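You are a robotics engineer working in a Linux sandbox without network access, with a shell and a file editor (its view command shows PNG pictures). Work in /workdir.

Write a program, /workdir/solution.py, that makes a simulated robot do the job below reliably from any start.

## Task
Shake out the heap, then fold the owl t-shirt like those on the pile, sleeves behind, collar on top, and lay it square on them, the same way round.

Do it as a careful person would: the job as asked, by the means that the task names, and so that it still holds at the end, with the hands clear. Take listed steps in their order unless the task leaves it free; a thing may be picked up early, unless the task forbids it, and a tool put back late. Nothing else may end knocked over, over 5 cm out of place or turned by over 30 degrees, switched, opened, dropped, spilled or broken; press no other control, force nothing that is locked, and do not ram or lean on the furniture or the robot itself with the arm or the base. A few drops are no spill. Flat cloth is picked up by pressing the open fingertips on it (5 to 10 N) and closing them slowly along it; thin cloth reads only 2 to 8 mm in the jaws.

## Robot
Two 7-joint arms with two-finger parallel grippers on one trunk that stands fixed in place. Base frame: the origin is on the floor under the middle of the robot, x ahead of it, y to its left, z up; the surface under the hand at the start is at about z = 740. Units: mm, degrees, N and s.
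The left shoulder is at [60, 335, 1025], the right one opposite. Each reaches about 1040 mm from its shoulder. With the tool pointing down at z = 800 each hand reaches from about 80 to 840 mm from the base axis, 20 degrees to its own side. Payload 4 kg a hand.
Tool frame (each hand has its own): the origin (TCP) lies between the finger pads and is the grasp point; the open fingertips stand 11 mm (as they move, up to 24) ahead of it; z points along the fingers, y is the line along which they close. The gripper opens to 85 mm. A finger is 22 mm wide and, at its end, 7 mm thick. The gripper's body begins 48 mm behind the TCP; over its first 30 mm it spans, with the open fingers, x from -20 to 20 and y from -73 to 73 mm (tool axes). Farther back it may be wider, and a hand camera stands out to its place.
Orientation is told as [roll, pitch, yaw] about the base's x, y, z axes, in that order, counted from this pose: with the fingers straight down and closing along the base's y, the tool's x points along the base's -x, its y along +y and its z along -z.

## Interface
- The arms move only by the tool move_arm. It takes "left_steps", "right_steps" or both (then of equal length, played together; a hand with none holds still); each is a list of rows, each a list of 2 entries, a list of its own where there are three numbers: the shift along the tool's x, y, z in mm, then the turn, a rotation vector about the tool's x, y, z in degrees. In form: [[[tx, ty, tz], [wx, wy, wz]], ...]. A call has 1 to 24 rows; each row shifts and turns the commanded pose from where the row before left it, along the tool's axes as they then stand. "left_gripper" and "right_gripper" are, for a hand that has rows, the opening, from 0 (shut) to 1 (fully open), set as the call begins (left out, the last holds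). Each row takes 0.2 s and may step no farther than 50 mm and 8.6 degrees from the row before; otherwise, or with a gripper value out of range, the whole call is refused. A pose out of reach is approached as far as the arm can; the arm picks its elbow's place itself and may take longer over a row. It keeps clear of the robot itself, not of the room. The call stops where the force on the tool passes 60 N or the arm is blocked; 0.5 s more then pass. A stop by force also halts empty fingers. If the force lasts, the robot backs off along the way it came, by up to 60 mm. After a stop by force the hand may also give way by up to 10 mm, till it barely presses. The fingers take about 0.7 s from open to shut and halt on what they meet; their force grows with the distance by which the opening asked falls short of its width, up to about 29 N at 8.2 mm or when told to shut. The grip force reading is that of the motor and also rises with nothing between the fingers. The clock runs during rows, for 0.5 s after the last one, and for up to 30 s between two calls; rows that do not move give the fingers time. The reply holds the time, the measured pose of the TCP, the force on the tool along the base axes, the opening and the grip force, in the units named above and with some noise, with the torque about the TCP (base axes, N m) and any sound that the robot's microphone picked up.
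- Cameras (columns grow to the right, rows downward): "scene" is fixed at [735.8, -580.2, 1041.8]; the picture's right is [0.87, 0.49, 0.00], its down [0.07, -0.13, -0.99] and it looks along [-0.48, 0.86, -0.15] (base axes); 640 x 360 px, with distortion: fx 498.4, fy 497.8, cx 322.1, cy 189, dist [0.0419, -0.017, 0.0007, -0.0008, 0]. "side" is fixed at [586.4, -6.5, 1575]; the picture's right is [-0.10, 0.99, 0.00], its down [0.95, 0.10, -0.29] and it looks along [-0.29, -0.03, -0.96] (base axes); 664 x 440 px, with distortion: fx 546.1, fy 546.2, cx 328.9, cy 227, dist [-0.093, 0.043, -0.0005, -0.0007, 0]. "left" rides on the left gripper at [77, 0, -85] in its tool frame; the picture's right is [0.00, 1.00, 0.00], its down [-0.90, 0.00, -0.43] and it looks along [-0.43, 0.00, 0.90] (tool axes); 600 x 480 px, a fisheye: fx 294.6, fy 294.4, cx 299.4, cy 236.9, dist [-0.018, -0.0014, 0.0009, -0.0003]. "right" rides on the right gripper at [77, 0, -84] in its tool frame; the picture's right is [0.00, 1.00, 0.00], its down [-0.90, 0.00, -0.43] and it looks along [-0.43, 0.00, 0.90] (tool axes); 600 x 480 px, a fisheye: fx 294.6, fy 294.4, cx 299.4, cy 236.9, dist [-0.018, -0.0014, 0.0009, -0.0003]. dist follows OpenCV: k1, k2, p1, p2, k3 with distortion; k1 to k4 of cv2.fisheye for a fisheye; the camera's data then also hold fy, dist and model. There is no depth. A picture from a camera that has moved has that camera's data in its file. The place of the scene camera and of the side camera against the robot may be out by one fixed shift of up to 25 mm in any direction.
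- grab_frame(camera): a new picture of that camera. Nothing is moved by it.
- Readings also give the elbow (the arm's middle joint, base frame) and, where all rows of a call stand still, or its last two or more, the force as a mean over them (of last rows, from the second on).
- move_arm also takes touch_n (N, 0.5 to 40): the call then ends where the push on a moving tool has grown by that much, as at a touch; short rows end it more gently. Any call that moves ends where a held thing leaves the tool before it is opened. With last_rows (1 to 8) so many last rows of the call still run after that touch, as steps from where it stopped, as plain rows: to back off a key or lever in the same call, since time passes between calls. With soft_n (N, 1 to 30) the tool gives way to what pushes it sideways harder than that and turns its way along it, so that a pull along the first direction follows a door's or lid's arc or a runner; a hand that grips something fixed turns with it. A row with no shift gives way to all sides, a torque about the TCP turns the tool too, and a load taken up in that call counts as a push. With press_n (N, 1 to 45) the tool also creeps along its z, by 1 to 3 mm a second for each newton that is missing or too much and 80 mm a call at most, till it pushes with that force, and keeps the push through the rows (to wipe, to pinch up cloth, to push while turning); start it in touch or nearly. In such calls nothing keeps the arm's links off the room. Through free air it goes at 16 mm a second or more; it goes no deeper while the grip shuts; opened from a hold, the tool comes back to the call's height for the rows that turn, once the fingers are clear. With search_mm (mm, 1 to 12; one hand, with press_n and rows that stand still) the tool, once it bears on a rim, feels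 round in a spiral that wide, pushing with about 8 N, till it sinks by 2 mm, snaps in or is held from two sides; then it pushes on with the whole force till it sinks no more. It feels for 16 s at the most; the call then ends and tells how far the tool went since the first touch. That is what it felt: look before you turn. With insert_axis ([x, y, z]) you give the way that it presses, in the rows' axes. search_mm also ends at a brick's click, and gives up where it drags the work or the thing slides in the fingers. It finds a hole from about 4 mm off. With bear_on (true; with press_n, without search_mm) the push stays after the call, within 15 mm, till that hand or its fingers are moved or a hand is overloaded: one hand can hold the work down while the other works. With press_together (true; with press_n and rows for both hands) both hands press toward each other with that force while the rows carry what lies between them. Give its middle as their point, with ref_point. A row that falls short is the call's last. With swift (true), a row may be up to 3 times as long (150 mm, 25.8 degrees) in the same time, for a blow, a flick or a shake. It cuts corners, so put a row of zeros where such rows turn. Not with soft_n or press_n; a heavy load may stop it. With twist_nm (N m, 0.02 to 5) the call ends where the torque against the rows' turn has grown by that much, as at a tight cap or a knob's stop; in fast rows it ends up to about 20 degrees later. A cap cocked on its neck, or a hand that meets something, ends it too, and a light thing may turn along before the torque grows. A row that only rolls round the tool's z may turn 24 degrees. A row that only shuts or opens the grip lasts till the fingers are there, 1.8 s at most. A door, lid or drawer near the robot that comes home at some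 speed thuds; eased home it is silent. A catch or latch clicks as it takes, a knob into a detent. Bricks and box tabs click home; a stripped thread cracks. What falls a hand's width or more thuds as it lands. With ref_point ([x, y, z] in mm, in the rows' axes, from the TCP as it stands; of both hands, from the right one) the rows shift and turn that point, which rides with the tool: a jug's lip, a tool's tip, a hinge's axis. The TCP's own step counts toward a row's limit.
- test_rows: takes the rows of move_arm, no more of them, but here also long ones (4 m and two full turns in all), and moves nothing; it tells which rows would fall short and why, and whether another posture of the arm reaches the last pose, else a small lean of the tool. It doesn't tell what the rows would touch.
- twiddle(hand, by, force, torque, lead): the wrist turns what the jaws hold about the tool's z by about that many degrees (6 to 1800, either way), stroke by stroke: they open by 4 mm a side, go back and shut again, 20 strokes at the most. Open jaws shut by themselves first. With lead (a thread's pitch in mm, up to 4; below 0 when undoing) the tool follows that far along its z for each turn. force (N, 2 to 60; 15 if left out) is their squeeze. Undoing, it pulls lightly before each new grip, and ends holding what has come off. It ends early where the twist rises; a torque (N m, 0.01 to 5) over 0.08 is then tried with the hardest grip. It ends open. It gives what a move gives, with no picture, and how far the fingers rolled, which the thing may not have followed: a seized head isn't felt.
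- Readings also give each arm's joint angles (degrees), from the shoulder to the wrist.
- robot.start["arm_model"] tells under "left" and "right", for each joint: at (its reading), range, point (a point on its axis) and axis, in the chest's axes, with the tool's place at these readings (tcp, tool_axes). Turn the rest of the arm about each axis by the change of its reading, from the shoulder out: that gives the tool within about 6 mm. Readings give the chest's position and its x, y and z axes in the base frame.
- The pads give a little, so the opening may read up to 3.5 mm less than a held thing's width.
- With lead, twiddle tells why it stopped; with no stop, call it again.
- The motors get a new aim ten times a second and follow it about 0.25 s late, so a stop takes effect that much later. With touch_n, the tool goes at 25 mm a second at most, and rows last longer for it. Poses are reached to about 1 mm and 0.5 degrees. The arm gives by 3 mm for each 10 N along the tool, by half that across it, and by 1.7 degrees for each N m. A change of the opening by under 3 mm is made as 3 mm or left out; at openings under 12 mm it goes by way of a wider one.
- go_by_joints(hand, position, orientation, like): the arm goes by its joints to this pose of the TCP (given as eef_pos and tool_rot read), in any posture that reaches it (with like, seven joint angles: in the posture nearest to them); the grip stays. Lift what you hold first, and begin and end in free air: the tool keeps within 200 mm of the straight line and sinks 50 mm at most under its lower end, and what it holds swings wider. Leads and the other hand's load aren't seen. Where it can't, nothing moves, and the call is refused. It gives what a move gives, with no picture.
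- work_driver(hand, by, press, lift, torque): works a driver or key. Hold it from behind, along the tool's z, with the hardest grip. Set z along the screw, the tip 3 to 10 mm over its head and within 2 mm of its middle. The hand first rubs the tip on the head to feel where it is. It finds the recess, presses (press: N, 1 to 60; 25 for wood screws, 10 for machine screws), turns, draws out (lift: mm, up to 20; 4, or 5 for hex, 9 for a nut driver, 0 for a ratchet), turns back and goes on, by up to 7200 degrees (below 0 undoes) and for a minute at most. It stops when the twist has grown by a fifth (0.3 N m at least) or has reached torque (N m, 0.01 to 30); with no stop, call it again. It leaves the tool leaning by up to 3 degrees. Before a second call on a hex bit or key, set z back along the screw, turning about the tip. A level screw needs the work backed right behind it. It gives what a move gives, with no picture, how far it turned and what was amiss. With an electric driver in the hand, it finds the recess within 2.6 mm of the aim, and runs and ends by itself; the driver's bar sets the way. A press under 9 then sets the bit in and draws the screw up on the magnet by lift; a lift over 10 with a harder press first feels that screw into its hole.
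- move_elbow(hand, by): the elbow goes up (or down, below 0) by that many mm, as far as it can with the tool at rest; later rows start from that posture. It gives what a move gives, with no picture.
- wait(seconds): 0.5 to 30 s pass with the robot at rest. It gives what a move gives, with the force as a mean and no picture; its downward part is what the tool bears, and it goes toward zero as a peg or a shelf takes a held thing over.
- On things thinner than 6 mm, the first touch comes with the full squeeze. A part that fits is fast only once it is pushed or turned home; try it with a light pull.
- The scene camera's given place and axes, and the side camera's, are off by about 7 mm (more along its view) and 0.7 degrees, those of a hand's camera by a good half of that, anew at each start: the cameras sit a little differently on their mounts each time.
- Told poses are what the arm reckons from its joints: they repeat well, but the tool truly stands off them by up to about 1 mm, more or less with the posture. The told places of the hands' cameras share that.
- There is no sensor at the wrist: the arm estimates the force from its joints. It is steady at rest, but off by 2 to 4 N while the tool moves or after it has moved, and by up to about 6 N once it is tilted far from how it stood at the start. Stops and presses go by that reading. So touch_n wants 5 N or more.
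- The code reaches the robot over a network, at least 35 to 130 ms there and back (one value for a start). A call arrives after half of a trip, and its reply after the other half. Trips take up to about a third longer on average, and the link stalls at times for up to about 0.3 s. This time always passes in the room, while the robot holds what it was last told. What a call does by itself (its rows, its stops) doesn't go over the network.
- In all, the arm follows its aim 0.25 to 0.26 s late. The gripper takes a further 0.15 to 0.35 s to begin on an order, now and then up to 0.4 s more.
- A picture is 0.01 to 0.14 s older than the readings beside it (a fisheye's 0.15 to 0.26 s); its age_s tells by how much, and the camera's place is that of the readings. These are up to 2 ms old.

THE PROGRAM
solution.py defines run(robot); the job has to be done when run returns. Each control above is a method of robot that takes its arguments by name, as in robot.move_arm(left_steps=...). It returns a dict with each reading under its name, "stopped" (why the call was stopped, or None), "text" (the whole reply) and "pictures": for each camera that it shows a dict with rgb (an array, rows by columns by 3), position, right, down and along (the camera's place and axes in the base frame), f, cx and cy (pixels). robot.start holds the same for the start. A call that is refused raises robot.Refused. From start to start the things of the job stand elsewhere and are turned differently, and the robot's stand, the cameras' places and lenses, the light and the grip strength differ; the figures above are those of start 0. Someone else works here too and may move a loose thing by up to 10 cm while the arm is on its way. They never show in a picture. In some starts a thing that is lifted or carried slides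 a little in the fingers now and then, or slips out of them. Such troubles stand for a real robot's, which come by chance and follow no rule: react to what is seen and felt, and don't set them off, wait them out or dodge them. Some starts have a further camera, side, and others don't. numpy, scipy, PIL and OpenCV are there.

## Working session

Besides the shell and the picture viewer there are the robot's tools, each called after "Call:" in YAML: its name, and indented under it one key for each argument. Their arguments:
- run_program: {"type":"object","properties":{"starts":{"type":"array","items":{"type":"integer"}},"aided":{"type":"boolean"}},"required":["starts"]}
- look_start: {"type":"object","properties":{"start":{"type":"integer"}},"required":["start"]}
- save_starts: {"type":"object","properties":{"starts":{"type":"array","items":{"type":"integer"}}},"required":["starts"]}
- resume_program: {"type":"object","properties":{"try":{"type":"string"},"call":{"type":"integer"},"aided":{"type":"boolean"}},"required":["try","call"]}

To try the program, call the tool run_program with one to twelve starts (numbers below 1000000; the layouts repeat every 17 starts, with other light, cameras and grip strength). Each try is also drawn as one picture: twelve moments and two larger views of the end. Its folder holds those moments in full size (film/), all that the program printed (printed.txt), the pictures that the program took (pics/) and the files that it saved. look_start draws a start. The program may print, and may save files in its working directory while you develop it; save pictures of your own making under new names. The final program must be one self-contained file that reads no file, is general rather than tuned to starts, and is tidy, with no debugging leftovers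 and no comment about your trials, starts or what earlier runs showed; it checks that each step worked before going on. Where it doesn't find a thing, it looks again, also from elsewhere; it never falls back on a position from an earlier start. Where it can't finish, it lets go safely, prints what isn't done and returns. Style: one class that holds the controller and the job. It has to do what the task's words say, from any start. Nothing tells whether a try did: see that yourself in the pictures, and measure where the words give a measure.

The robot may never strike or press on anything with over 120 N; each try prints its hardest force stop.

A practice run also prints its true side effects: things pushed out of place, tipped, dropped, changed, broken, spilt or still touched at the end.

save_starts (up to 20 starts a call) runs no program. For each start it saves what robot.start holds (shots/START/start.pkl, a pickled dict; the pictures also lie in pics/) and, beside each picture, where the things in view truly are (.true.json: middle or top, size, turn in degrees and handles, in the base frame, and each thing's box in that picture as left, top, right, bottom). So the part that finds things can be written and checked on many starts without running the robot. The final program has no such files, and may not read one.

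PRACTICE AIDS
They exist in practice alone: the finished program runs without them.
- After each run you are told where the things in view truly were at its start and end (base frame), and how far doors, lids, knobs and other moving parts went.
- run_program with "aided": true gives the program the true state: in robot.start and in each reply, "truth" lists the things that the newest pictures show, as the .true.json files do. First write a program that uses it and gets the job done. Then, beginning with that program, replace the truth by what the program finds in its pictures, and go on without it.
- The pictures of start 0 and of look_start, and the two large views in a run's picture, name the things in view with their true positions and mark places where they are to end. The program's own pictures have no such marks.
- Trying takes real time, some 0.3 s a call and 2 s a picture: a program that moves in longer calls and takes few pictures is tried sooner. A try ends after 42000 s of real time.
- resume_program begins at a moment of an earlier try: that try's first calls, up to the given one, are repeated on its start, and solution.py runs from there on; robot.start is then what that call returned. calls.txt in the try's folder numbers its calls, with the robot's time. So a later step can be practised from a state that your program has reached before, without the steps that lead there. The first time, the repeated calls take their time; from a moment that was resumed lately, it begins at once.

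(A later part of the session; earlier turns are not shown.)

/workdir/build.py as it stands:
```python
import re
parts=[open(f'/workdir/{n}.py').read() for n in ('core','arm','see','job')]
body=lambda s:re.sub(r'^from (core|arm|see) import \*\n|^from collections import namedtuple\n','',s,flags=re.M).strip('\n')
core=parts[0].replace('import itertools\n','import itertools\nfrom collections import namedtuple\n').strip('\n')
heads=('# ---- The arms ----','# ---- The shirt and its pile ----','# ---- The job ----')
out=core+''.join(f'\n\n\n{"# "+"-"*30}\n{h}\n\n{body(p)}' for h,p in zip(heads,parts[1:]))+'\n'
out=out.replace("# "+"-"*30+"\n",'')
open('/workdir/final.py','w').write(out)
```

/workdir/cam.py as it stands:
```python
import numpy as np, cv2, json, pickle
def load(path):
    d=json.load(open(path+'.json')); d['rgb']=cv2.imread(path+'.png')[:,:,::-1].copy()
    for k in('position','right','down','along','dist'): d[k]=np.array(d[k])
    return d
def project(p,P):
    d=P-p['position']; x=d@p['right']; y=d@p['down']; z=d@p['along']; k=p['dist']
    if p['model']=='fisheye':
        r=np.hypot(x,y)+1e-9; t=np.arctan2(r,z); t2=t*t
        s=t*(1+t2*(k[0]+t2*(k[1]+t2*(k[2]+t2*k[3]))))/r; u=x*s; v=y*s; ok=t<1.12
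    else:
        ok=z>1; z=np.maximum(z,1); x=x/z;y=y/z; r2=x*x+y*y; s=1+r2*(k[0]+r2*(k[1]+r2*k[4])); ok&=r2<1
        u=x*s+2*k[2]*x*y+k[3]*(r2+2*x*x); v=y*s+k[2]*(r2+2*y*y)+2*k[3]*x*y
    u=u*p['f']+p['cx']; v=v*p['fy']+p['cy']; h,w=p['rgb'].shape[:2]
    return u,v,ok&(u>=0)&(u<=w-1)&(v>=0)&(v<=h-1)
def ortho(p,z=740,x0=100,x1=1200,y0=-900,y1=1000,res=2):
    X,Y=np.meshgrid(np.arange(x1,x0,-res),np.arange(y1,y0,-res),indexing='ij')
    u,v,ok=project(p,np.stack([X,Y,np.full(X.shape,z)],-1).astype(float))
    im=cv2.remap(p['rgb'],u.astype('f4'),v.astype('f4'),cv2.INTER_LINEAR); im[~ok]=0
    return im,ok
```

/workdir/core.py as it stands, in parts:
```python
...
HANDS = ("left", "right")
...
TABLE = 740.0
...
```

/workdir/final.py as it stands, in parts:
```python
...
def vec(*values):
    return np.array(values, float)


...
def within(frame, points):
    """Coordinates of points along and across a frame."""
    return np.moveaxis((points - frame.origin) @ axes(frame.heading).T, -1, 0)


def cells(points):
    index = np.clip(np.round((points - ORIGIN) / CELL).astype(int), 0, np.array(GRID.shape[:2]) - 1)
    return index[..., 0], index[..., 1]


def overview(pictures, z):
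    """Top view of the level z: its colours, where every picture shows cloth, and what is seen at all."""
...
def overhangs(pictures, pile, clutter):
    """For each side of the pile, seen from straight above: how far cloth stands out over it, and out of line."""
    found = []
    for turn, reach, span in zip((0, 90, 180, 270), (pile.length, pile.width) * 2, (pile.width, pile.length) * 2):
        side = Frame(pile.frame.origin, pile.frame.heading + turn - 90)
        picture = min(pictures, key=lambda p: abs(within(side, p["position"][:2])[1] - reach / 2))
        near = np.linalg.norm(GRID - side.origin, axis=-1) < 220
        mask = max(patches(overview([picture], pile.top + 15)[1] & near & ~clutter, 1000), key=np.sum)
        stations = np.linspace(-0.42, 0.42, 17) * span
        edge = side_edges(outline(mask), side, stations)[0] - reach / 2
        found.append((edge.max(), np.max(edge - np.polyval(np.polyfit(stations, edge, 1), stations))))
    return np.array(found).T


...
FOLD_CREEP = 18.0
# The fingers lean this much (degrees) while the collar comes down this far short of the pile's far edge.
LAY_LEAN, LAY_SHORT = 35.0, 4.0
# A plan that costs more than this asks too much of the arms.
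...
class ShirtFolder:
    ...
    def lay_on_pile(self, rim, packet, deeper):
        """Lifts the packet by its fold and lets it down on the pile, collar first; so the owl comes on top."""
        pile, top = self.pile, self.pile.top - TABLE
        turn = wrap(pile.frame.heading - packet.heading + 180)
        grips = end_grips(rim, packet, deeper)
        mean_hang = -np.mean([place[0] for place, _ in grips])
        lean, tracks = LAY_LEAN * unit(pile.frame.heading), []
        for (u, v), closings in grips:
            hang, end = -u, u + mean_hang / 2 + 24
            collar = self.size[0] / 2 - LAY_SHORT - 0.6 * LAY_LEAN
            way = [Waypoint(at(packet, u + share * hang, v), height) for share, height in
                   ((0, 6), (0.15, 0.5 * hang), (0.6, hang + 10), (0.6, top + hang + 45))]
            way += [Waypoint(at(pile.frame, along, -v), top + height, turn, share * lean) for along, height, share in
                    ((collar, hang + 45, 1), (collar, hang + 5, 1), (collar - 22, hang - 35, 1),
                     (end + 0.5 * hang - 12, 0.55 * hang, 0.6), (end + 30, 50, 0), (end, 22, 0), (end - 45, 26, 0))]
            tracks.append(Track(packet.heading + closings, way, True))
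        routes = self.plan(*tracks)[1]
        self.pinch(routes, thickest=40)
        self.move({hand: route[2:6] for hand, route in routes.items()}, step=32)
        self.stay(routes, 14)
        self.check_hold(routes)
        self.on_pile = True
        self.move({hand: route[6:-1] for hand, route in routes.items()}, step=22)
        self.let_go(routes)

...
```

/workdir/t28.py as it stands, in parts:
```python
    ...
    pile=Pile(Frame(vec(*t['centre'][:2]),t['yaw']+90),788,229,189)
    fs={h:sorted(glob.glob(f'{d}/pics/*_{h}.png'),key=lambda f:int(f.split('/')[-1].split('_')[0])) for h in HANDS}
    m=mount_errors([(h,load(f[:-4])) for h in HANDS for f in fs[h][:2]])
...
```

```bash
cd /workdir && cp solution.py bak/solution_021.py && python - <<'EOF'
def edit(f,*pairs):
    s=open(f).read()
    for a,b in pairs:
        assert s.count(a)==1,a; s=s.replace(a,b)
    open(f,'w').write(s)
edit('see.py',('''        picture = min(pictures, key=lambda p: abs(within(side, p["position"][:2])[1] - reach / 2))
''','''        outside = vec(*[within(side, picture["position"][:2])[1] for picture in pictures]) - reach / 2
        picture = pictures[np.argmin(np.maximum(2 * outside, -outside))]  # From outside, the pile's flank shows.
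'''))
edit('job.py',('''# The fingers lean this much (degrees) while the collar comes down this far short of the pile's far edge.
LAY_LEAN, LAY_SHORT = 35.0, 4.0''','''# While the collar comes down, the fingers lean this much towards the pile's far edge and stay this far short of it.
LAY_LEAN, LAY_SHORT = 35.0, 20.0'''),('''collar = self.size[0] / 2 - LAY_SHORT - 0.6 * LAY_LEAN''','''collar = self.size[0] / 2 - LAY_SHORT'''))
EOF
python build.py; awk 'length>120{print FILENAME": "FNR": "length}' final.py; cp bak/solution_dev.py solution.py; echo pass > queue.txt; python fake.py 0 | grep -E "Done|Not done|PUTDOWN|Traceback"; cp final.py solution.py; diff bak/solution_021.py solution.py; python judge.py 021 | cut -c1-90
```

```text
Done: the shirt lies folded on the pile.
439c439,440
<         picture = min(pictures, key=lambda p: abs(within(side, p["position"][:2])[1] - reach / 2))
---
>         outside = vec(*[within(side, picture["position"][:2])[1] for picture in pictures]) - reach / 2
>         picture = pictures[np.argmin(np.maximum(2 * outside, -outside))]  # From outside, the pile's flank shows.
482,483c483,484
< # The fingers lean this much (degrees) while the collar comes down this far short of the pile's far edge.
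< LAY_LEAN, LAY_SHORT = 35.0, 4.0
---
> # While the collar comes down, the fingers lean this much towards the pile's far edge and stay this far short of it.
> LAY_LEAN, LAY_SHORT = 35.0, 20.0
1010c1011
<             collar = self.size[0] / 2 - LAY_SHORT - 0.6 * LAY_LEAN
---
>             collar = self.size[0] / 2 - LAY_SHORT
100 L15 owl [-23.   8.] h 30 skew 2.3 over [-3 12  7  2] [8 6 2 2] Done: the shirt lies fo
101 L16 owl [-11.   3.] h 36 skew -0.4 over [ 6 12 -2  9] [5 5 2 3] Done: the shirt lies f
102 L0 owl [-32.  -5.] h 31 skew 5.7 over [-7 10 11  7] [4 3 2 5] Done: the shirt lies fol
103 L1 owl [-30.   8.] h 28 skew 0.6 over [-14   3  10  12] [6 2 7 7] Done: the shirt lies
104 L2 owl [-16.   4.] h 35 skew 0.2 over [ 5 17  7  2] [7 5 2 2] Done: the shirt lies fol
105 L3 owl [-27.   9.] h 31 skew 4.7 over [-2 16  7 -4] [8 8 3 3] Done: the shirt lies fol
106 L4 owl [-17.   5.] h 28 skew 3.9 over [-4 16 -4  6] [5 4 2 4] Done: the shirt lies fol
107 L5 owl [-32.   2.] h 30 skew 2.0 over [-3  2 10  8] [6 5 2 7] Done: the shirt lies fol
108 L6 owl [-15.  -8.] h 36 skew -0.9 over [-2  7 -2 10] [5 4 1 2] Done: the shirt lies fo
109 L7 owl [-25.   5.] h 31 skew 2.9 over [-1  3  7 13] [5 1 2 3] Done: the shirt lies fol
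110 L8 owl [-11.   3.] h 37 skew 1.8 over [ 6  6 -3  8] [5 2 2 7] Done: the shirt lies fol
111 L9 owl [-16.  -5.] h 30 skew 4.3 over [-2  5 -1  6] [5 2 2 3] Done: the shirt lies fol
```

Call:
run_program:
  starts: [112,113,114,115,116,119,120,122,123,124,125,137]

```text
start 112: the program ran to its end; ended at 255 s after 139 calls; force stops 0; side effects: none; picture: runs/022_start112/film.png
truly, at the start (base frame, mm): owl t-shirt middle [508.0, 107.0, 772.0], its own corners (two of the hem, then the upper outer ends) [[586.0, 121.0, 741.0], [515.0, 104.0, 741.0], [447.0, 198.0, 741.0], [572.0, 37.0, 741.0]], the middle of its top edge [422.0, 118.0, 745.0], 20% lying open; folded t-shirt middle [382.0, -241.0, 777.0], turned -87.0 degrees; folded t-shirt middle [393.0, -235.0, 756.0], turned -90.0 degrees; pressing mat middle [387.0, -236.0, 743.0], turned -88.0 degrees
truly, at the end (base frame, mm): owl t-shirt middle [365.0, -242.0, 804.0], its own corners (two of the hem, then the upper outer ends) [[435.0, -206.0, 794.0], [435.0, -261.0, 805.0], [395.0, -298.0, 806.0], [394.0, -192.0, 808.0]], the middle of its top edge [478.0, -262.0, 789.0], 28% lying open; tree layer middle [526.0, -565.0, 799.0], turned -90.0 degrees; scalloped mount middle [574.0, -565.0, 799.0], turned -90.0 degrees; battery light bar middle [479.0, -565.0, 757.0], turned -90.0 degrees; grass layer middle [625.0, -565.0, 799.0], turned -90.0 degrees; sky layer middle [670.0, -565.0, 799.0], turned -90.0 degrees; light box case middle [550.0, -770.0, 802.0], turned -90.0 degrees; folded t-shirt middle [382.0, -241.0, 777.0], turned -87.0 degrees; folded t-shirt middle [393.0, -235.0, 756.0], turned -90.0 degrees
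Done: the shirt lies folded on the pile.

start 113: the program ran to its end; ended at 259 s after 142 calls; force stops 0; side effects: none; picture: runs/022_start113/film.png
truly, at the start (base frame, mm): owl t-shirt middle [506.0, -124.0, 772.0], its own corners (two of the hem, then the upper outer ends) [[584.0, -112.0, 741.0], [513.0, -127.0, 741.0], [447.0, -31.0, 741.0], [568.0, -196.0, 741.0]], the middle of its top edge [420.0, -110.0, 745.0], 21% lying open; folded t-shirt middle [458.0, -437.0, 777.0], turned -94.0 degrees; folded t-shirt middle [468.0, -438.0, 756.0], turned -97.0 degrees; pressing mat middle [464.0, -433.0, 743.0], turned -95.0 degrees; scalloped mount middle [574.0, -715.0, 799.0], turned -90.0 degrees; grass layer middle [625.0, -715.0, 799.0], turned -90.0 degrees; tree layer middle [526.0, -715.0, 799.0], turned -90.0 degrees; sky layer middle [670.0, -715.0, 799.0], turned -90.0 degrees; battery light bar middle [479.0, -715.0, 757.0], turned -90.0 degrees
truly, at the end (base frame, mm): owl t-shirt middle [448.0, -429.0, 802.0], its own corners (two of the hem, then the upper outer ends) [[526.0, -392.0, 793.0], [509.0, -465.0, 803.0], [460.0, -454.0, 806.0], [493.0, -384.0, 799.0]], the middle of its top edge [565.0, -436.0, 789.0], 28% lying open; folded t-shirt middle [458.0, -437.0, 777.0], turned -94.0 degrees; folded t-shirt middle [468.0, -438.0, 756.0], turned -97.0 degrees; tree layer middle [526.0, -715.0, 799.0], turned -90.0 degrees; pressing mat middle [464.0, -433.0, 743.0], turned -95.0 degrees; scalloped mount middle [574.0, -715.0, 799.0], turned -90.0 degrees; battery light bar middle [479.0, -715.0, 757.0], turned -90.0 degrees; grass layer middle [625.0, -715.0, 799.0], turned -90.0 degrees; sky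 layer middle [670.0, -715.0, 799.0], turned -90.0 degrees
Done: the shirt lies folded on the pile.

start 114: the program ran to its end; ended at 278 s after 145 calls; force stops 0; side effects: none; picture: runs/022_start114/film.png
truly, at the start (base frame, mm): owl t-shirt middle [577.0, 16.0, 772.0], its own corners (two of the hem, then the upper outer ends) [[656.0, 21.0, 741.0], [584.0, 12.0, 741.0], [527.0, 114.0, 741.0], [633.0, -61.0, 741.0]], the middle of its top edge [493.0, 37.0, 745.0], 21% lying open; folded t-shirt middle [506.0, -305.0, 777.0], turned -88.0 degrees; folded t-shirt middle [516.0, -300.0, 756.0], turned -91.0 degrees; pressing mat middle [511.0, -300.0, 743.0], turned -90.0 degrees
truly, at the end (base frame, mm): owl t-shirt middle [502.0, -307.0, 803.0], its own corners (two of the hem, then the upper outer ends) [[574.0, -272.0, 794.0], [568.0, -342.0, 794.0], [569.0, -369.0, 798.0], [554.0, -254.0, 801.0]], the middle of its top edge [622.0, -305.0, 788.0], 29% lying open; tree layer middle [626.0, -565.0, 799.0], turned -90.0 degrees; battery light bar middle [579.0, -565.0, 757.0], turned -90.0 degrees; scalloped mount middle [673.0, -565.0, 799.0], turned -90.0 degrees; folded t-shirt middle [506.0, -305.0, 777.0], turned -89.0 degrees; grass layer middle [724.0, -565.0, 799.0], turned -90.0 degrees; folded t-shirt middle [516.0, -300.0, 756.0], turned -91.0 degrees; pressing mat middle [511.0, -300.0, 743.0], turned -90.0 degrees; light box case middle [650.0, -770.0, 802.0], turned -90.0 degrees; sky layer middle [770.0, -565.0, 799.0], turned -90.0 degrees
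Done: the shirt lies folded on the pile.

start 115: the program ran to its end; ended at 259 s after 140 calls; force stops 0; side effects: none; picture: runs/022_start115/film.png
truly, at the start (base frame, mm): owl t-shirt middle [518.0, -97.0, 772.0], its own corners (two of the hem, then the upper outer ends) [[596.0, -83.0, 741.0], [525.0, -100.0, 741.0], [456.0, -6.0, 741.0], [583.0, -167.0, 741.0]], the middle of its top edge [432.0, -86.0, 745.0], 21% lying open; folded t-shirt middle [506.0, -343.0, 777.0], turned -108.0 degrees; folded t-shirt middle [516.0, -341.0, 756.0], turned -110.0 degrees; pressing mat middle [512.0, -340.0, 743.0], turned -109.0 degrees
truly, at the end (base frame, mm): owl t-shirt middle [497.0, -330.0, 803.0], its own corners (two of the hem, then the upper outer ends) [[573.0, -319.0, 790.0], [560.0, -367.0, 797.0], [526.0, -403.0, 797.0], [558.0, -302.0, 799.0]], the middle of its top edge [611.0, -358.0, 789.0], 28% lying open; tree layer middle [576.0, -665.0, 799.0], turned -90.0 degrees; scalloped mount middle [624.0, -665.0, 799.0], turned -90.0 degrees; battery light bar middle [529.0, -665.0, 757.0], turned -90.0 degrees; folded t-shirt middle [506.0, -343.0, 777.0], turned -108.0 degrees; grass layer middle [675.0, -665.0, 799.0], turned -90.0 degrees; folded t-shirt middle [516.0, -341.0, 756.0], turned -110.0 degrees; pressing mat middle [512.0, -340.0, 743.0], turned -109.0 degrees; sky layer middle [720.0, -665.0, 799.0], turned -90.0 degrees
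Done: the shirt lies folded on the pile.

start 116: the program ran to its end; ended at 262 s after 138 calls; force stops 0; side effects: none; picture: runs/022_start116/film.png
truly, at the start (base frame, mm): owl t-shirt middle [449.0, 189.0, 772.0], its own corners (two of the hem, then the upper outer ends) [[526.0, 170.0, 741.0], [454.0, 184.0, 741.0], [430.0, 298.0, 741.0], [479.0, 99.0, 741.0]], the middle of its top edge [375.0, 235.0, 745.0], 21% lying open; folded t-shirt middle [429.0, -120.0, 777.0], turned -87.0 degrees; folded t-shirt middle [440.0, -114.0, 756.0], turned -89.0 degrees; pressing mat middle [434.0, -115.0, 743.0], turned -88.0 degrees
truly, at the end (base frame, mm): owl t-shirt middle [419.0, -119.0, 803.0], its own corners (two of the hem, then the upper outer ends) [[495.0, -67.0, 792.0], [490.0, -150.0, 792.0], [461.0, -150.0, 806.0], [462.0, -69.0, 801.0]], the middle of its top edge [539.0, -112.0, 789.0], 28% lying open; tree layer middle [526.0, -465.0, 799.0], turned -90.0 degrees; scalloped mount middle [573.0, -465.0, 799.0], turned -90.0 degrees; battery light bar middle [479.0, -465.0, 757.0], turned -90.0 degrees; light box case middle [550.0, -670.0, 802.0], turned -90.0 degrees; grass layer middle [624.0, -465.0, 799.0], turned -90.0 degrees; sky layer middle [670.0, -465.0, 799.0], turned -90.0 degrees
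Done: the shirt lies folded on the pile.

start 119: the program ran to its end; ended at 254 s after 139 calls; force stops 0; side effects: none; picture: runs/022_start119/film.png
truly, at the start (base frame, mm): owl t-shirt middle [508.0, -49.0, 772.0], its own corners (two of the hem, then the upper outer ends) [[584.0, -27.0, 741.0], [515.0, -51.0, 741.0], [438.0, 37.0, 741.0], [578.0, -112.0, 741.0]], the middle of its top edge [421.0, -45.0, 745.0], 21% lying open; folded t-shirt middle [520.0, -324.0, 777.0], turned -79.0 degrees; folded t-shirt middle [530.0, -312.0, 756.0], turned -81.0 degrees; pressing mat middle [524.0, -319.0, 743.0], turned -80.0 degrees
truly, at the end (base frame, mm): owl t-shirt middle [513.0, -322.0, 804.0], its own corners (two of the hem, then the upper outer ends) [[585.0, -266.0, 795.0], [600.0, -336.0, 793.0], [551.0, -352.0, 806.0], [509.0, -278.0, 806.0]], the middle of its top edge [620.0, -303.0, 789.0], 28% lying open; tree layer middle [626.0, -665.0, 799.0], turned -90.0 degrees; battery light bar middle [579.0, -665.0, 757.0], turned -90.0 degrees; folded t-shirt middle [520.0, -324.0, 777.0], turned -79.0 degrees; scalloped mount middle [674.0, -665.0, 799.0], turned -90.0 degrees; folded t-shirt middle [530.0, -312.0, 756.0], turned -81.0 degrees; pressing mat middle [524.0, -319.0, 743.0], turned -80.0 degrees; grass layer middle [725.0, -665.0, 799.0], turned -90.0 degrees; sky layer middle [770.0, -665.0, 799.0], turned -90.0 degrees
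Done: the shirt lies folded on the pile.

start 120: the program ran to its end; ended at 311 s after 159 calls; force stops 0; side effects: none; picture: runs/022_start120/film.png
truly, at the start (base frame, mm): owl t-shirt middle [620.0, -271.0, 772.0], its own corners (two of the hem, then the upper outer ends) [[699.0, -266.0, 741.0], [627.0, -275.0, 741.0], [570.0, -173.0, 741.0], [676.0, -348.0, 741.0]], the middle of its top edge [536.0, -249.0, 745.0], 20% lying open; folded t-shirt middle [564.0, -610.0, 777.0], turned -102.0 degrees; folded t-shirt middle [574.0, -612.0, 756.0], turned -105.0 degrees; pressing mat middle [570.0, -607.0, 743.0], turned -103.0 degrees; battery light bar middle [679.0, -865.0, 757.0], turned -90.0 degrees; tree layer middle [726.0, -865.0, 799.0], turned -90.0 degrees
truly, at the end (base frame, mm): owl t-shirt middle [551.0, -594.0, 804.0], its own corners (two of the hem, then the upper outer ends) [[648.0, -567.0, 791.0], [628.0, -653.0, 794.0], [577.0, -655.0, 807.0], [586.0, -569.0, 807.0]], the middle of its top edge [656.0, -617.0, 789.0], 27% lying open; folded t-shirt middle [564.0, -610.0, 777.0], turned -102.0 degrees; folded t-shirt middle [574.0, -612.0, 756.0], turned -105.0 degrees; pressing mat middle [570.0, -607.0, 743.0], turned -103.0 degrees
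Done: the shirt lies folded on the pile.

start 122: the program ran to its end; ended at 262 s after 143 calls; force stops 0; side effects: none; picture: runs/022_start122/film.png
truly, at the start (base frame, mm): owl t-shirt middle [615.0, -39.0, 772.0], its own corners (two of the hem, then the upper outer ends) [[694.0, -51.0, 741.0], [621.0, -44.0, 741.0], [586.0, 67.0, 741.0], [654.0, -126.0, 741.0]], the middle of its top edge [538.0, -1.0, 745.0], 20% lying open; folded t-shirt middle [604.0, -254.0, 777.0], turned -107.0 degrees; folded t-shirt middle [613.0, -253.0, 756.0], turned -110.0 degrees; pressing mat middle [610.0, -252.0, 743.0], turned -108.0 degrees
truly, at the end (base frame, mm): owl t-shirt middle [589.0, -242.0, 802.0], its own corners (two of the hem, then the upper outer ends) [[715.0, -200.0, 792.0], [633.0, -290.0, 803.0], [623.0, -300.0, 803.0], [617.0, -187.0, 798.0]], the middle of its top edge [691.0, -274.0, 789.0], 30% lying open; tree layer middle [676.0, -615.0, 799.0], turned -90.0 degrees; battery light bar middle [629.0, -615.0, 757.0], turned -90.0 degrees; scalloped mount middle [724.0, -615.0, 799.0], turned -90.0 degrees; grass layer middle [775.0, -615.0, 799.0], turned -90.0 degrees; folded t-shirt middle [603.0, -249.0, 777.0], turned -106.0 degrees
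Done: the shirt lies folded on the pile.

start 123: the program ran to its end; ended at 380 s after 199 calls; force stops 0; side effects: none; picture: runs/022_start123/film.png
truly, at the start (base frame, mm): owl t-shirt middle [672.0, 290.0, 772.0], its own corners (two of the hem, then the upper outer ends) [[751.0, 297.0, 741.0], [679.0, 286.0, 741.0], [619.0, 386.0, 741.0], [730.0, 215.0, 741.0]], the middle of its top edge [588.0, 309.0, 745.0], 21% lying open; folded t-shirt middle [633.0, -27.0, 777.0], turned -90.0 degrees; folded t-shirt middle [643.0, -25.0, 756.0], turned -93.0 degrees; pressing mat middle [638.0, -23.0, 743.0], turned -92.0 degrees
truly, at the end (base frame, mm): owl t-shirt middle [621.0, -27.0, 804.0], its own corners (two of the hem, then the upper outer ends) [[713.0, 5.0, 789.0], [693.0, -73.0, 789.0], [678.0, -98.0, 811.0], [632.0, 22.0, 800.0]], the middle of its top edge [722.0, -23.0, 791.0], 26% lying open; light box case middle [750.0, -570.0, 802.0], turned -90.0 degrees; tree layer middle [726.0, -365.0, 799.0], turned -90.0 degrees; battery light bar middle [679.0, -365.0, 757.0], turned -90.0 degrees
Done: the shirt lies folded on the pile.

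start 124: the program ran to its end; ended at 258 s after 143 calls; force stops 0; side effects: none; picture: runs/022_start124/film.png
truly, at the start (base frame, mm): owl t-shirt middle [550.0, -50.0, 772.0], its own corners (two of the hem, then the upper outer ends) [[629.0, -49.0, 741.0], [556.0, -54.0, 741.0], [504.0, 51.0, 741.0], [602.0, -129.0, 741.0]], the middle of its top edge [467.0, -24.0, 745.0], 21% lying open; folded t-shirt middle [561.0, -474.0, 777.0], turned -71.0 degrees
truly, at the end (base frame, mm): owl t-shirt middle [560.0, -469.0, 804.0], its own corners (two of the hem, then the upper outer ends) [[613.0, -377.0, 792.0], [626.0, -486.0, 793.0], [593.0, -502.0, 808.0], [559.0, -426.0, 815.0]], the middle of its top edge [665.0, -434.0, 789.0], 30% lying open; folded t-shirt middle [561.0, -474.0, 777.0], turned -71.0 degrees; folded t-shirt middle [570.0, -464.0, 756.0], turned -74.0 degrees; pressing mat middle [565.0, -468.0, 743.0], turned -73.0 degrees; tree layer middle [676.0, -715.0, 799.0], turned -90.0 degrees; battery light bar middle [629.0, -715.0, 757.0], turned -90.0 degrees; scalloped mount middle [724.0, -715.0, 799.0], turned -90.0 degrees
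Done: the shirt lies folded on the pile.

start 125: the program ran to its end; ended at 406 s after 197 calls; force stops 0; side effects: none; picture: runs/022_start125/film.png
truly, at the start (base frame, mm): owl t-shirt middle [481.0, 536.0, 772.0], its own corners (two of the hem, then the upper outer ends) [[556.0, 510.0, 741.0], [485.0, 530.0, 741.0], [472.0, 646.0, 741.0], [503.0, 444.0, 741.0]], the middle of its top edge [411.0, 588.0, 745.0], 20% lying open; folded t-shirt middle [448.0, 109.0, 777.0], turned -85.0 degrees; folded t-shirt middle [461.0, 116.0, 756.0], turned -87.0 degrees; pressing mat middle [453.0, 114.0, 743.0], turned -86.0 degrees; tree layer middle [576.0, -115.0, 799.0], turned -90.0 degrees; battery light bar middle [529.0, -115.0, 757.0], turned -90.0 degrees; scalloped mount middle [624.0, -115.0, 799.0], turned -90.0 degrees; grass layer middle [674.0, -115.0, 799.0], turned -90.0 degrees; sky layer middle [720.0, -115.0, 799.0], turned -90.0 degrees
truly, at the end (base frame, mm): owl t-shirt middle [437.0, 106.0, 805.0], its own corners (two of the hem, then the upper outer ends) [[521.0, 143.0, 791.0], [498.0, 54.0, 789.0], [501.0, 47.0, 806.0], [497.0, 158.0, 800.0]], the middle of its top edge [553.0, 107.0, 790.0], 29% lying open; light box case middle [600.0, -320.0, 802.0], turned -90.0 degrees
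Done: the shirt lies folded on the pile.

start 137: the program ran to its end; ended at 645 s after 335 calls; force stops 0; side effects: none; picture: runs/022_start137/film.png
truly, at the start (base frame, mm): owl t-shirt middle [620.0, -271.0, 772.0], its own corners (two of the hem, then the upper outer ends) [[699.0, -266.0, 741.0], [627.0, -275.0, 741.0], [570.0, -173.0, 741.0], [676.0, -348.0, 741.0]], the middle of its top edge [536.0, -249.0, 745.0], 20% lying open; folded t-shirt middle [564.0, -611.0, 777.0], turned -102.0 degrees; folded t-shirt middle [574.0, -612.0, 756.0], turned -105.0 degrees; pressing mat middle [570.0, -607.0, 743.0], turned -103.0 degrees
truly, at the end (base frame, mm): owl t-shirt middle [560.0, -616.0, 804.0], its own corners (two of the hem, then the upper outer ends) [[645.0, -597.0, 793.0], [620.0, -692.0, 789.0], [590.0, -634.0, 797.0], [621.0, -580.0, 799.0]], the middle of its top edge [664.0, -643.0, 789.0], 29% lying open; folded t-shirt middle [564.0, -611.0, 777.0], turned -102.0 degrees; folded t-shirt middle [574.0, -612.0, 756.0], turned -105.0 degrees; pressing mat middle [570.0, -607.0, 743.0], turned -103.0 degrees
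Beginning again: a part of the shirt sticks out.
Done: the shirt lies folded on the pile.
```

```bash
cd /workdir && cmp final.py solution.py && python judge.py 022 | cut -c1-170; python - <<'EOF'
import numpy as np
D={112:((478,-262),(365,-242),(382,-241),-87),113:((565,-436),(448,-429),(458,-437),-94),114:((622,-305),(502,-307),(506,-305),-89),115:((611,-358),(497,-330),(506,-343),-108),116:((539,-112),(419,-119),(429,-120),-87),119:((620,-303),(513,-322),(520,-324),-79),120:((656,-617),(551,-594),(564,-610),-102),122:((691,-274),(589,-242),(603,-249),-106),123:((722,-23),(621,-27),(633,-27),-90),124:((665,-434),(560,-469),(561,-474),-71),125:((553,107),(437,106),(448,109),-85),137:((664,-643),(560,-616),(564,-611),-102)}
for n,(k,m,p,y) in D.items():
    a=np.radians(y+90); R=np.array([[np.cos(a),np.sin(a)],[-np.sin(a),np.cos(a)]]); print(n,'neck',np.round(R@np.subtract(k,p)),'middle',np.round(R@np.subtract(m,p)))
EOF
head -30 runs/022_start125/calls.txt | cut -c1-200
```

```text
112 L10 owl [-26.  -6.] h 36 skew -7.2 over [-2  4  8 12] [6 2 3 6] Done: the shirt lies folded on the pile.
113 L11 owl [-19.   5.] h 25 skew 4.3 over [ 1 15  2 -4] [7 3 2 2] Done: the shirt lies folded on the pile.
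114 L12 owl [-6.  2.] h 33 skew 0.5 over [ 8 10  0 13] [3 3 2 1] Done: the shirt lies folded on the pile.
115 L13 owl [-18.   9.] h 34 skew 5.7 over [ 8 17  6 -4] [7 3 3 1] Done: the shirt lies folded on the pile.
116 L14 owl [-16.   2.] h 33 skew 0.8 over [8 5 3 3] [7 2 2 2] Done: the shirt lies folded on the pile.
119 L0 owl [-19.   1.] h 34 skew -2.6 over [ 2  7 -3  8] [8 2 2 2] Done: the shirt lies folded on the pile.
120 L1 owl [-25.  14.] h 40 skew 1.8 over [-9 19  2 -3] [7 7 2 3] Done: the shirt lies folded on the pile.
122 L3 owl [-32.   8.] h 30 skew 4.7 over [-9 24  8  0] [6 8 2 2] Done: the shirt lies folded on the pile.
123 L4 owl [-31.  13.] h 32 skew 2.6 over [-6 14  4  2] [4 5 2 2] Done: the shirt lies folded on the pile.
124 L5 owl [-7.  6.] h 29 skew -2.2 over [ 8 14 -4  8] [6 4 2 3] Done: the shirt lies folded on the pile.
125 L6 owl [-18.   5.] h 35 skew -3.5 over [ 2  7 10  4] [6 2 4 3] Done: the shirt lies folded on the pile.
137 L1 owl [-17. -13.] h 26 skew -4.9 over [ 0 -5  0 20] [5 1 3 4] Beginning again: a part of the shirt sticks out. / Done: the shirt lies folded on the pile.
112 neck [ 95. -26.] middle [-17.  -0.]
113 neck [107.   8.] middle [-11.   7.]
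114 neck [116.  -2.] middle [-4. -2.]
115 neck [104.  18.] middle [-13.  10.]
116 neck [110.   2.] middle [-10.   2.]
119 neck [102.   2.] middle [-6.  3.]
120 neck [91. 12.] middle [-16.  13.]
122 neck [91.  0.] middle [-15.   3.]
123 neck [89.  4.] middle [-12.   0.]
124 neck [111.   4.] middle [1. 5.]
125 neck [104. -11.] middle [-11.  -2.]
137 neck [104. -11.] middle [-3. -6.]
1 5.4 s move_arm
2 6.2 s move_arm
3 6.3 s grab_frame
4 6.4 s grab_frame
5 11.1 s move_arm
6 12.6 s move_arm
7 12.7 s grab_frame
8 12.8 s grab_frame
9 17.0 s move_arm
10 18.5 s move_arm
11 18.6 s grab_frame
12 18.8 s grab_frame
13 25.8 s move_arm
14 27.5 s move_arm
15 30.3 s move_arm
16 31.9 s move_arm
17 32.6 s move_arm
18 34.2 s move_arm
19 38.6 s move_arm
20 45.4 s move_arm
21 46.2 s move_arm
22 48.6 s move_arm
23 53.0 s move_arm
24 54.2 s move_arm
25 56.0 s move_arm
26 61.3 s move_arm
27 62.9 s move_arm
28 63.0 s grab_frame
29 63.1 s grab_frame
30 68.4 s move_arm
```

View /workdir/view/a.png

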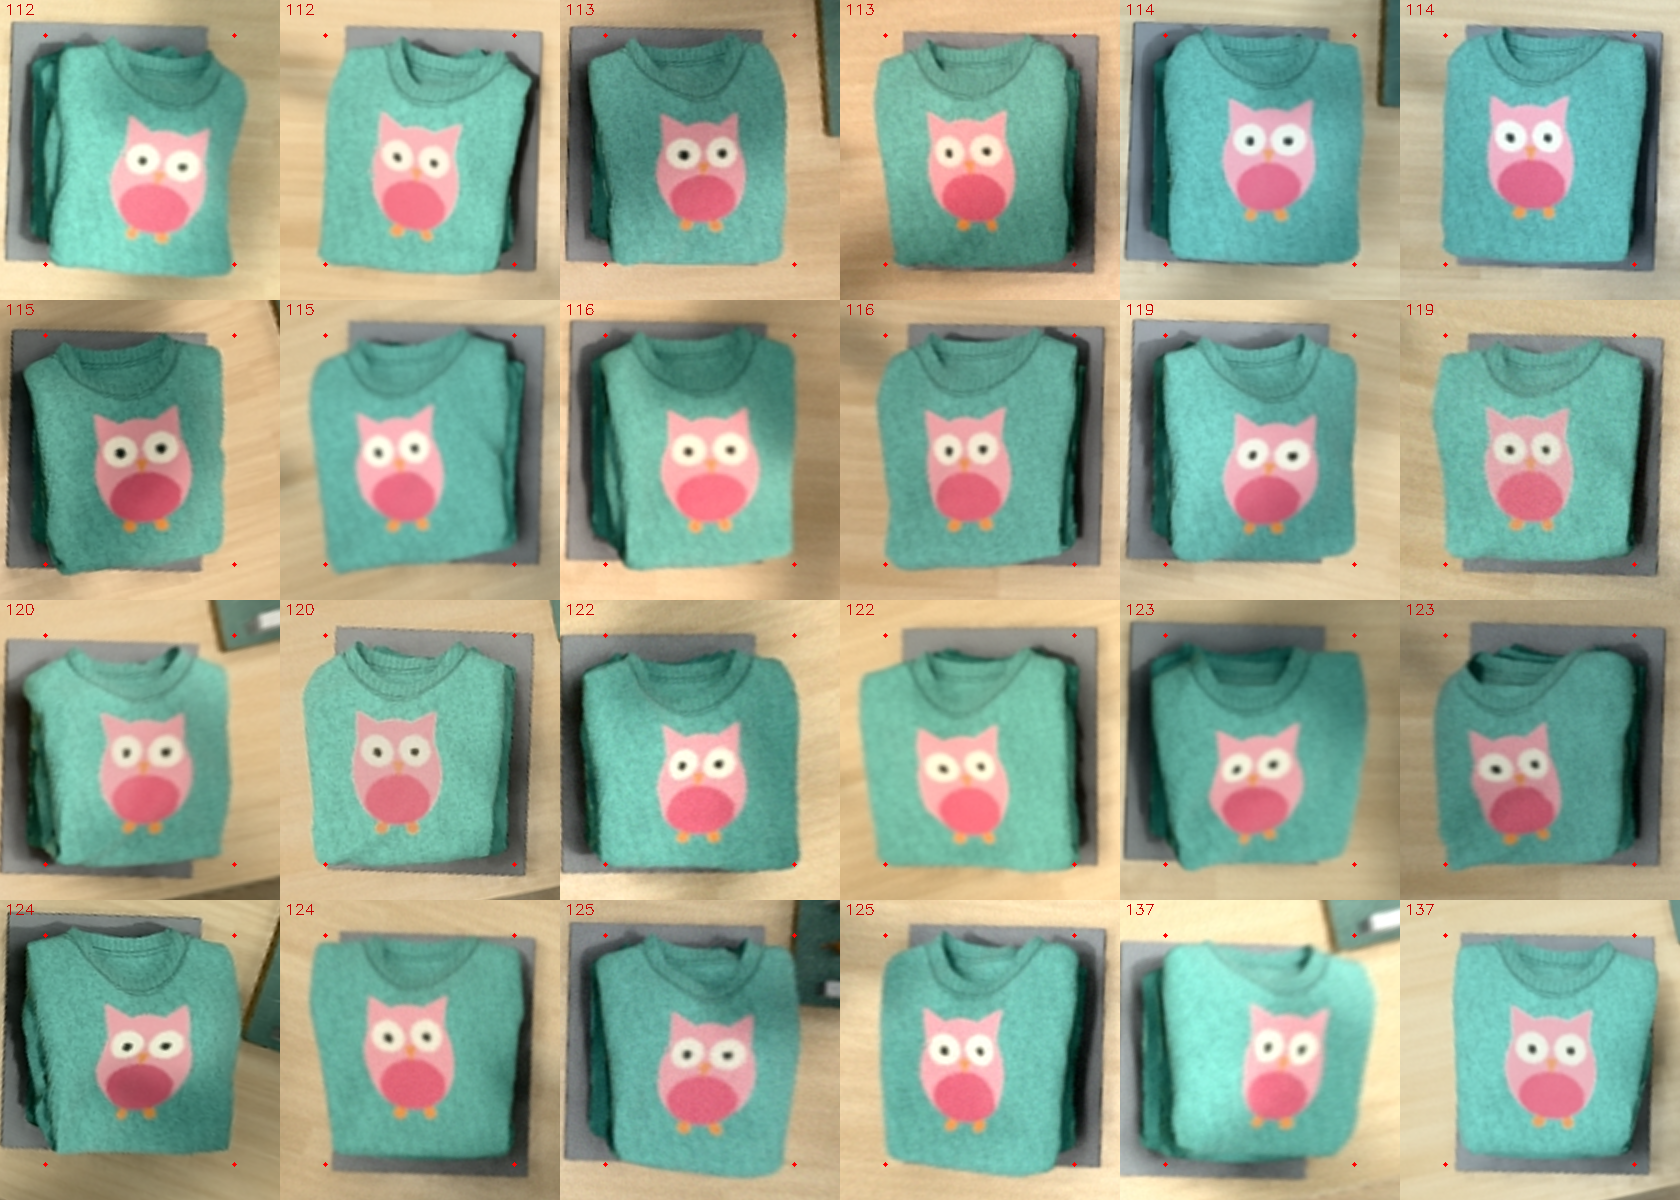

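```bash
cd /workdir && cat > t29.py <<'EOF'
import cv2,numpy as np,glob,sys
from job import *
from cam import load
rows=[]
for n in (125,123,137):
    d=f'runs/022_start{n}'; fs={h:sorted(glob.glob(f'{d}/pics/*_{h}.png'),key=lambda f:int(f.split('/')[-1].split('_')[0]))[1:] for h in HANDS}
    T=[]
    for a,b in zip(fs['left'],fs['right']):
        P=[load(a[:-4]),load(b[:-4])]; rgb=overview(P,TABLE+4)[0]; c=np.mean([p['position'][:2] for p in P],0); i,j=cells(c); k=170
        im=np.pad(rgb.astype(np.uint8)[:,:,::-1],((k,k),(k,k),(0,0)))[i:i+2*k,j:j+2*k][::-1,::-1]; im=cv2.resize(im,(150,150),interpolation=cv2.INTER_AREA)
        cv2.putText(im,f"{n}/{a.split('/')[-1][:3]}",(2,12),0,.42,(0,0,220),1); T.append(im)
    while len(T)%11: T.append(T[0]*0)
    rows+=[np.hstack(T[k:k+11]) for k in range(0,len(T),11)]
cv2.imwrite('view/a.png',np.vstack(rows))
EOF
python t29.py; for n in 112 113 114 115 116 119 120 122 123 124 125 137; do echo -n "$n: "; grep -c grab_frame runs/022_start$n/calls.txt; done; grep -hv -E "move_arm|grab_frame" runs/022_start*/calls.txt | head
```

```text
112: 28
113: 28
114: 28
115: 28
116: 28
119: 28
120: 30
122: 28
123: 34
124: 28
125: 36
137: 58
4 18.0 s go_by_joints
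165 347.1 s go_by_joints
```

View /workdir/view/a.png

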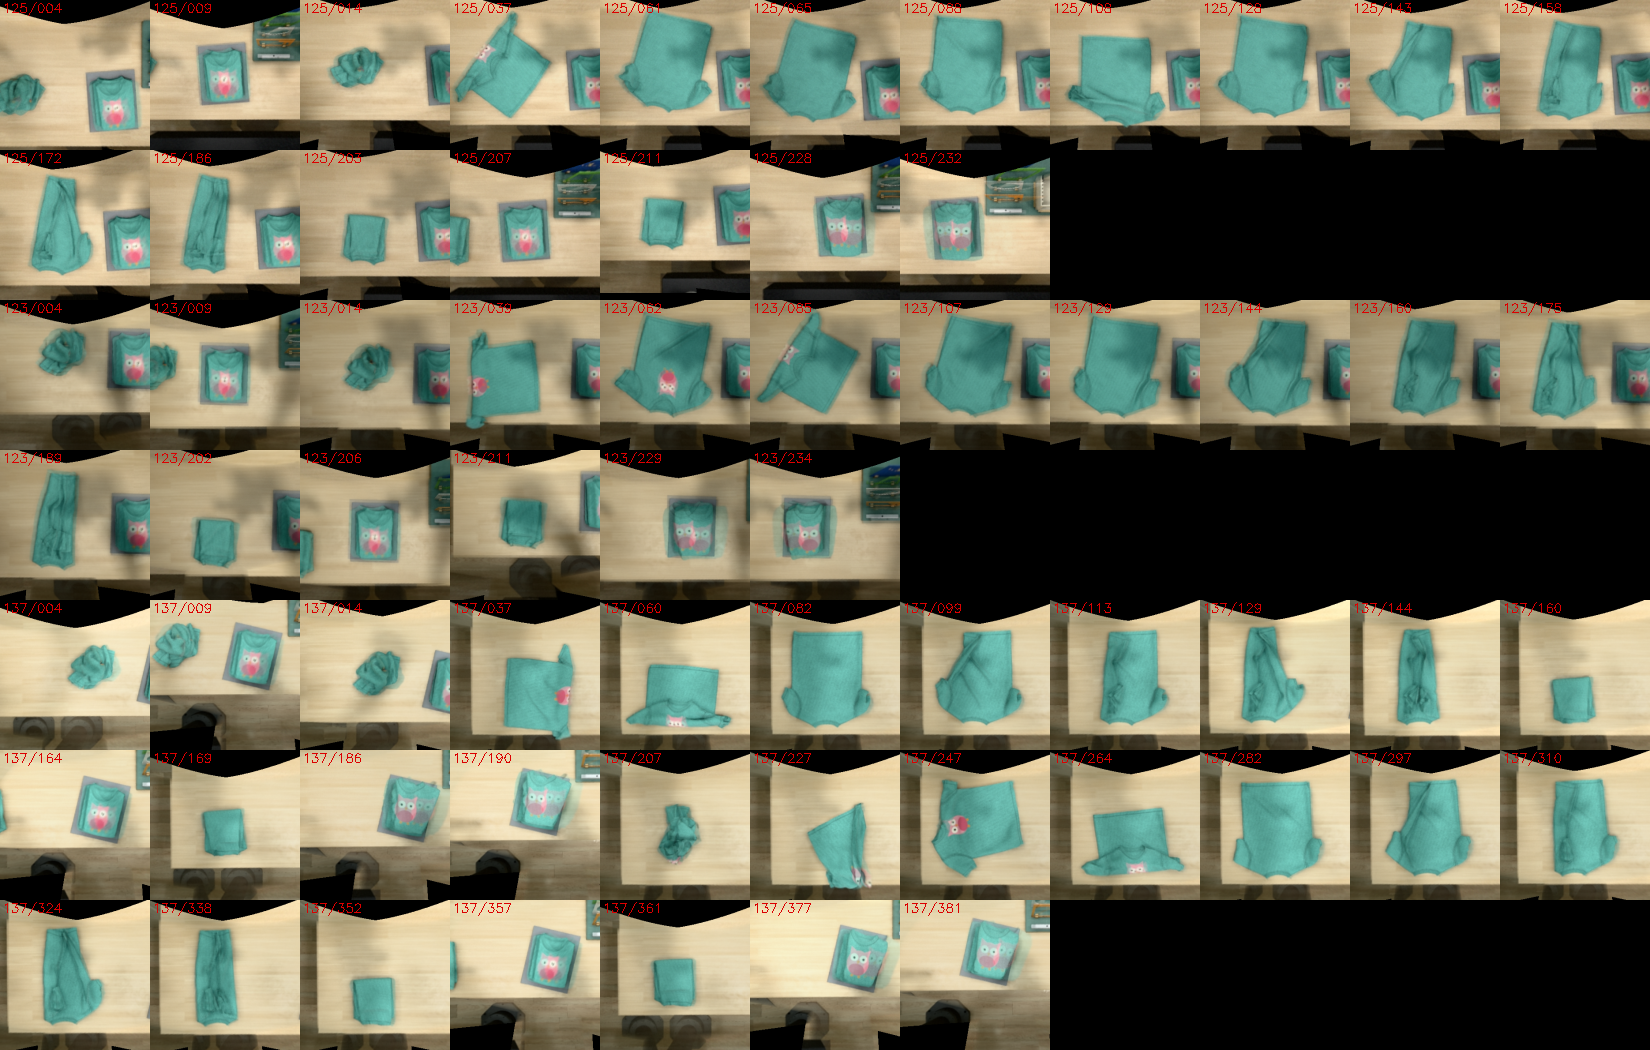

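```bash
cd /workdir && cmp solution.py final.py && echo identical && python3 -c "import ast;t=ast.parse(open('solution.py').read());print([n.name for n in t.body if isinstance(n,ast.ClassDef)], 'run' in [n.name for n in t.body if isinstance(n,ast.FunctionDef)])" && wc -l solution.py && grep -nE "truth|pickle|imwrite|imread|np\.load|np\.save|[^_.a-z]open\(" solution.py; ls -l --time-style=full-iso solution.py
```

```text
identical
['Setback', 'ShirtFolder'] True
1106 solution.py
-rw-r--r-- 1 agent agent 56031 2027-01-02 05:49:36.304539075 +0000 solution.py
```

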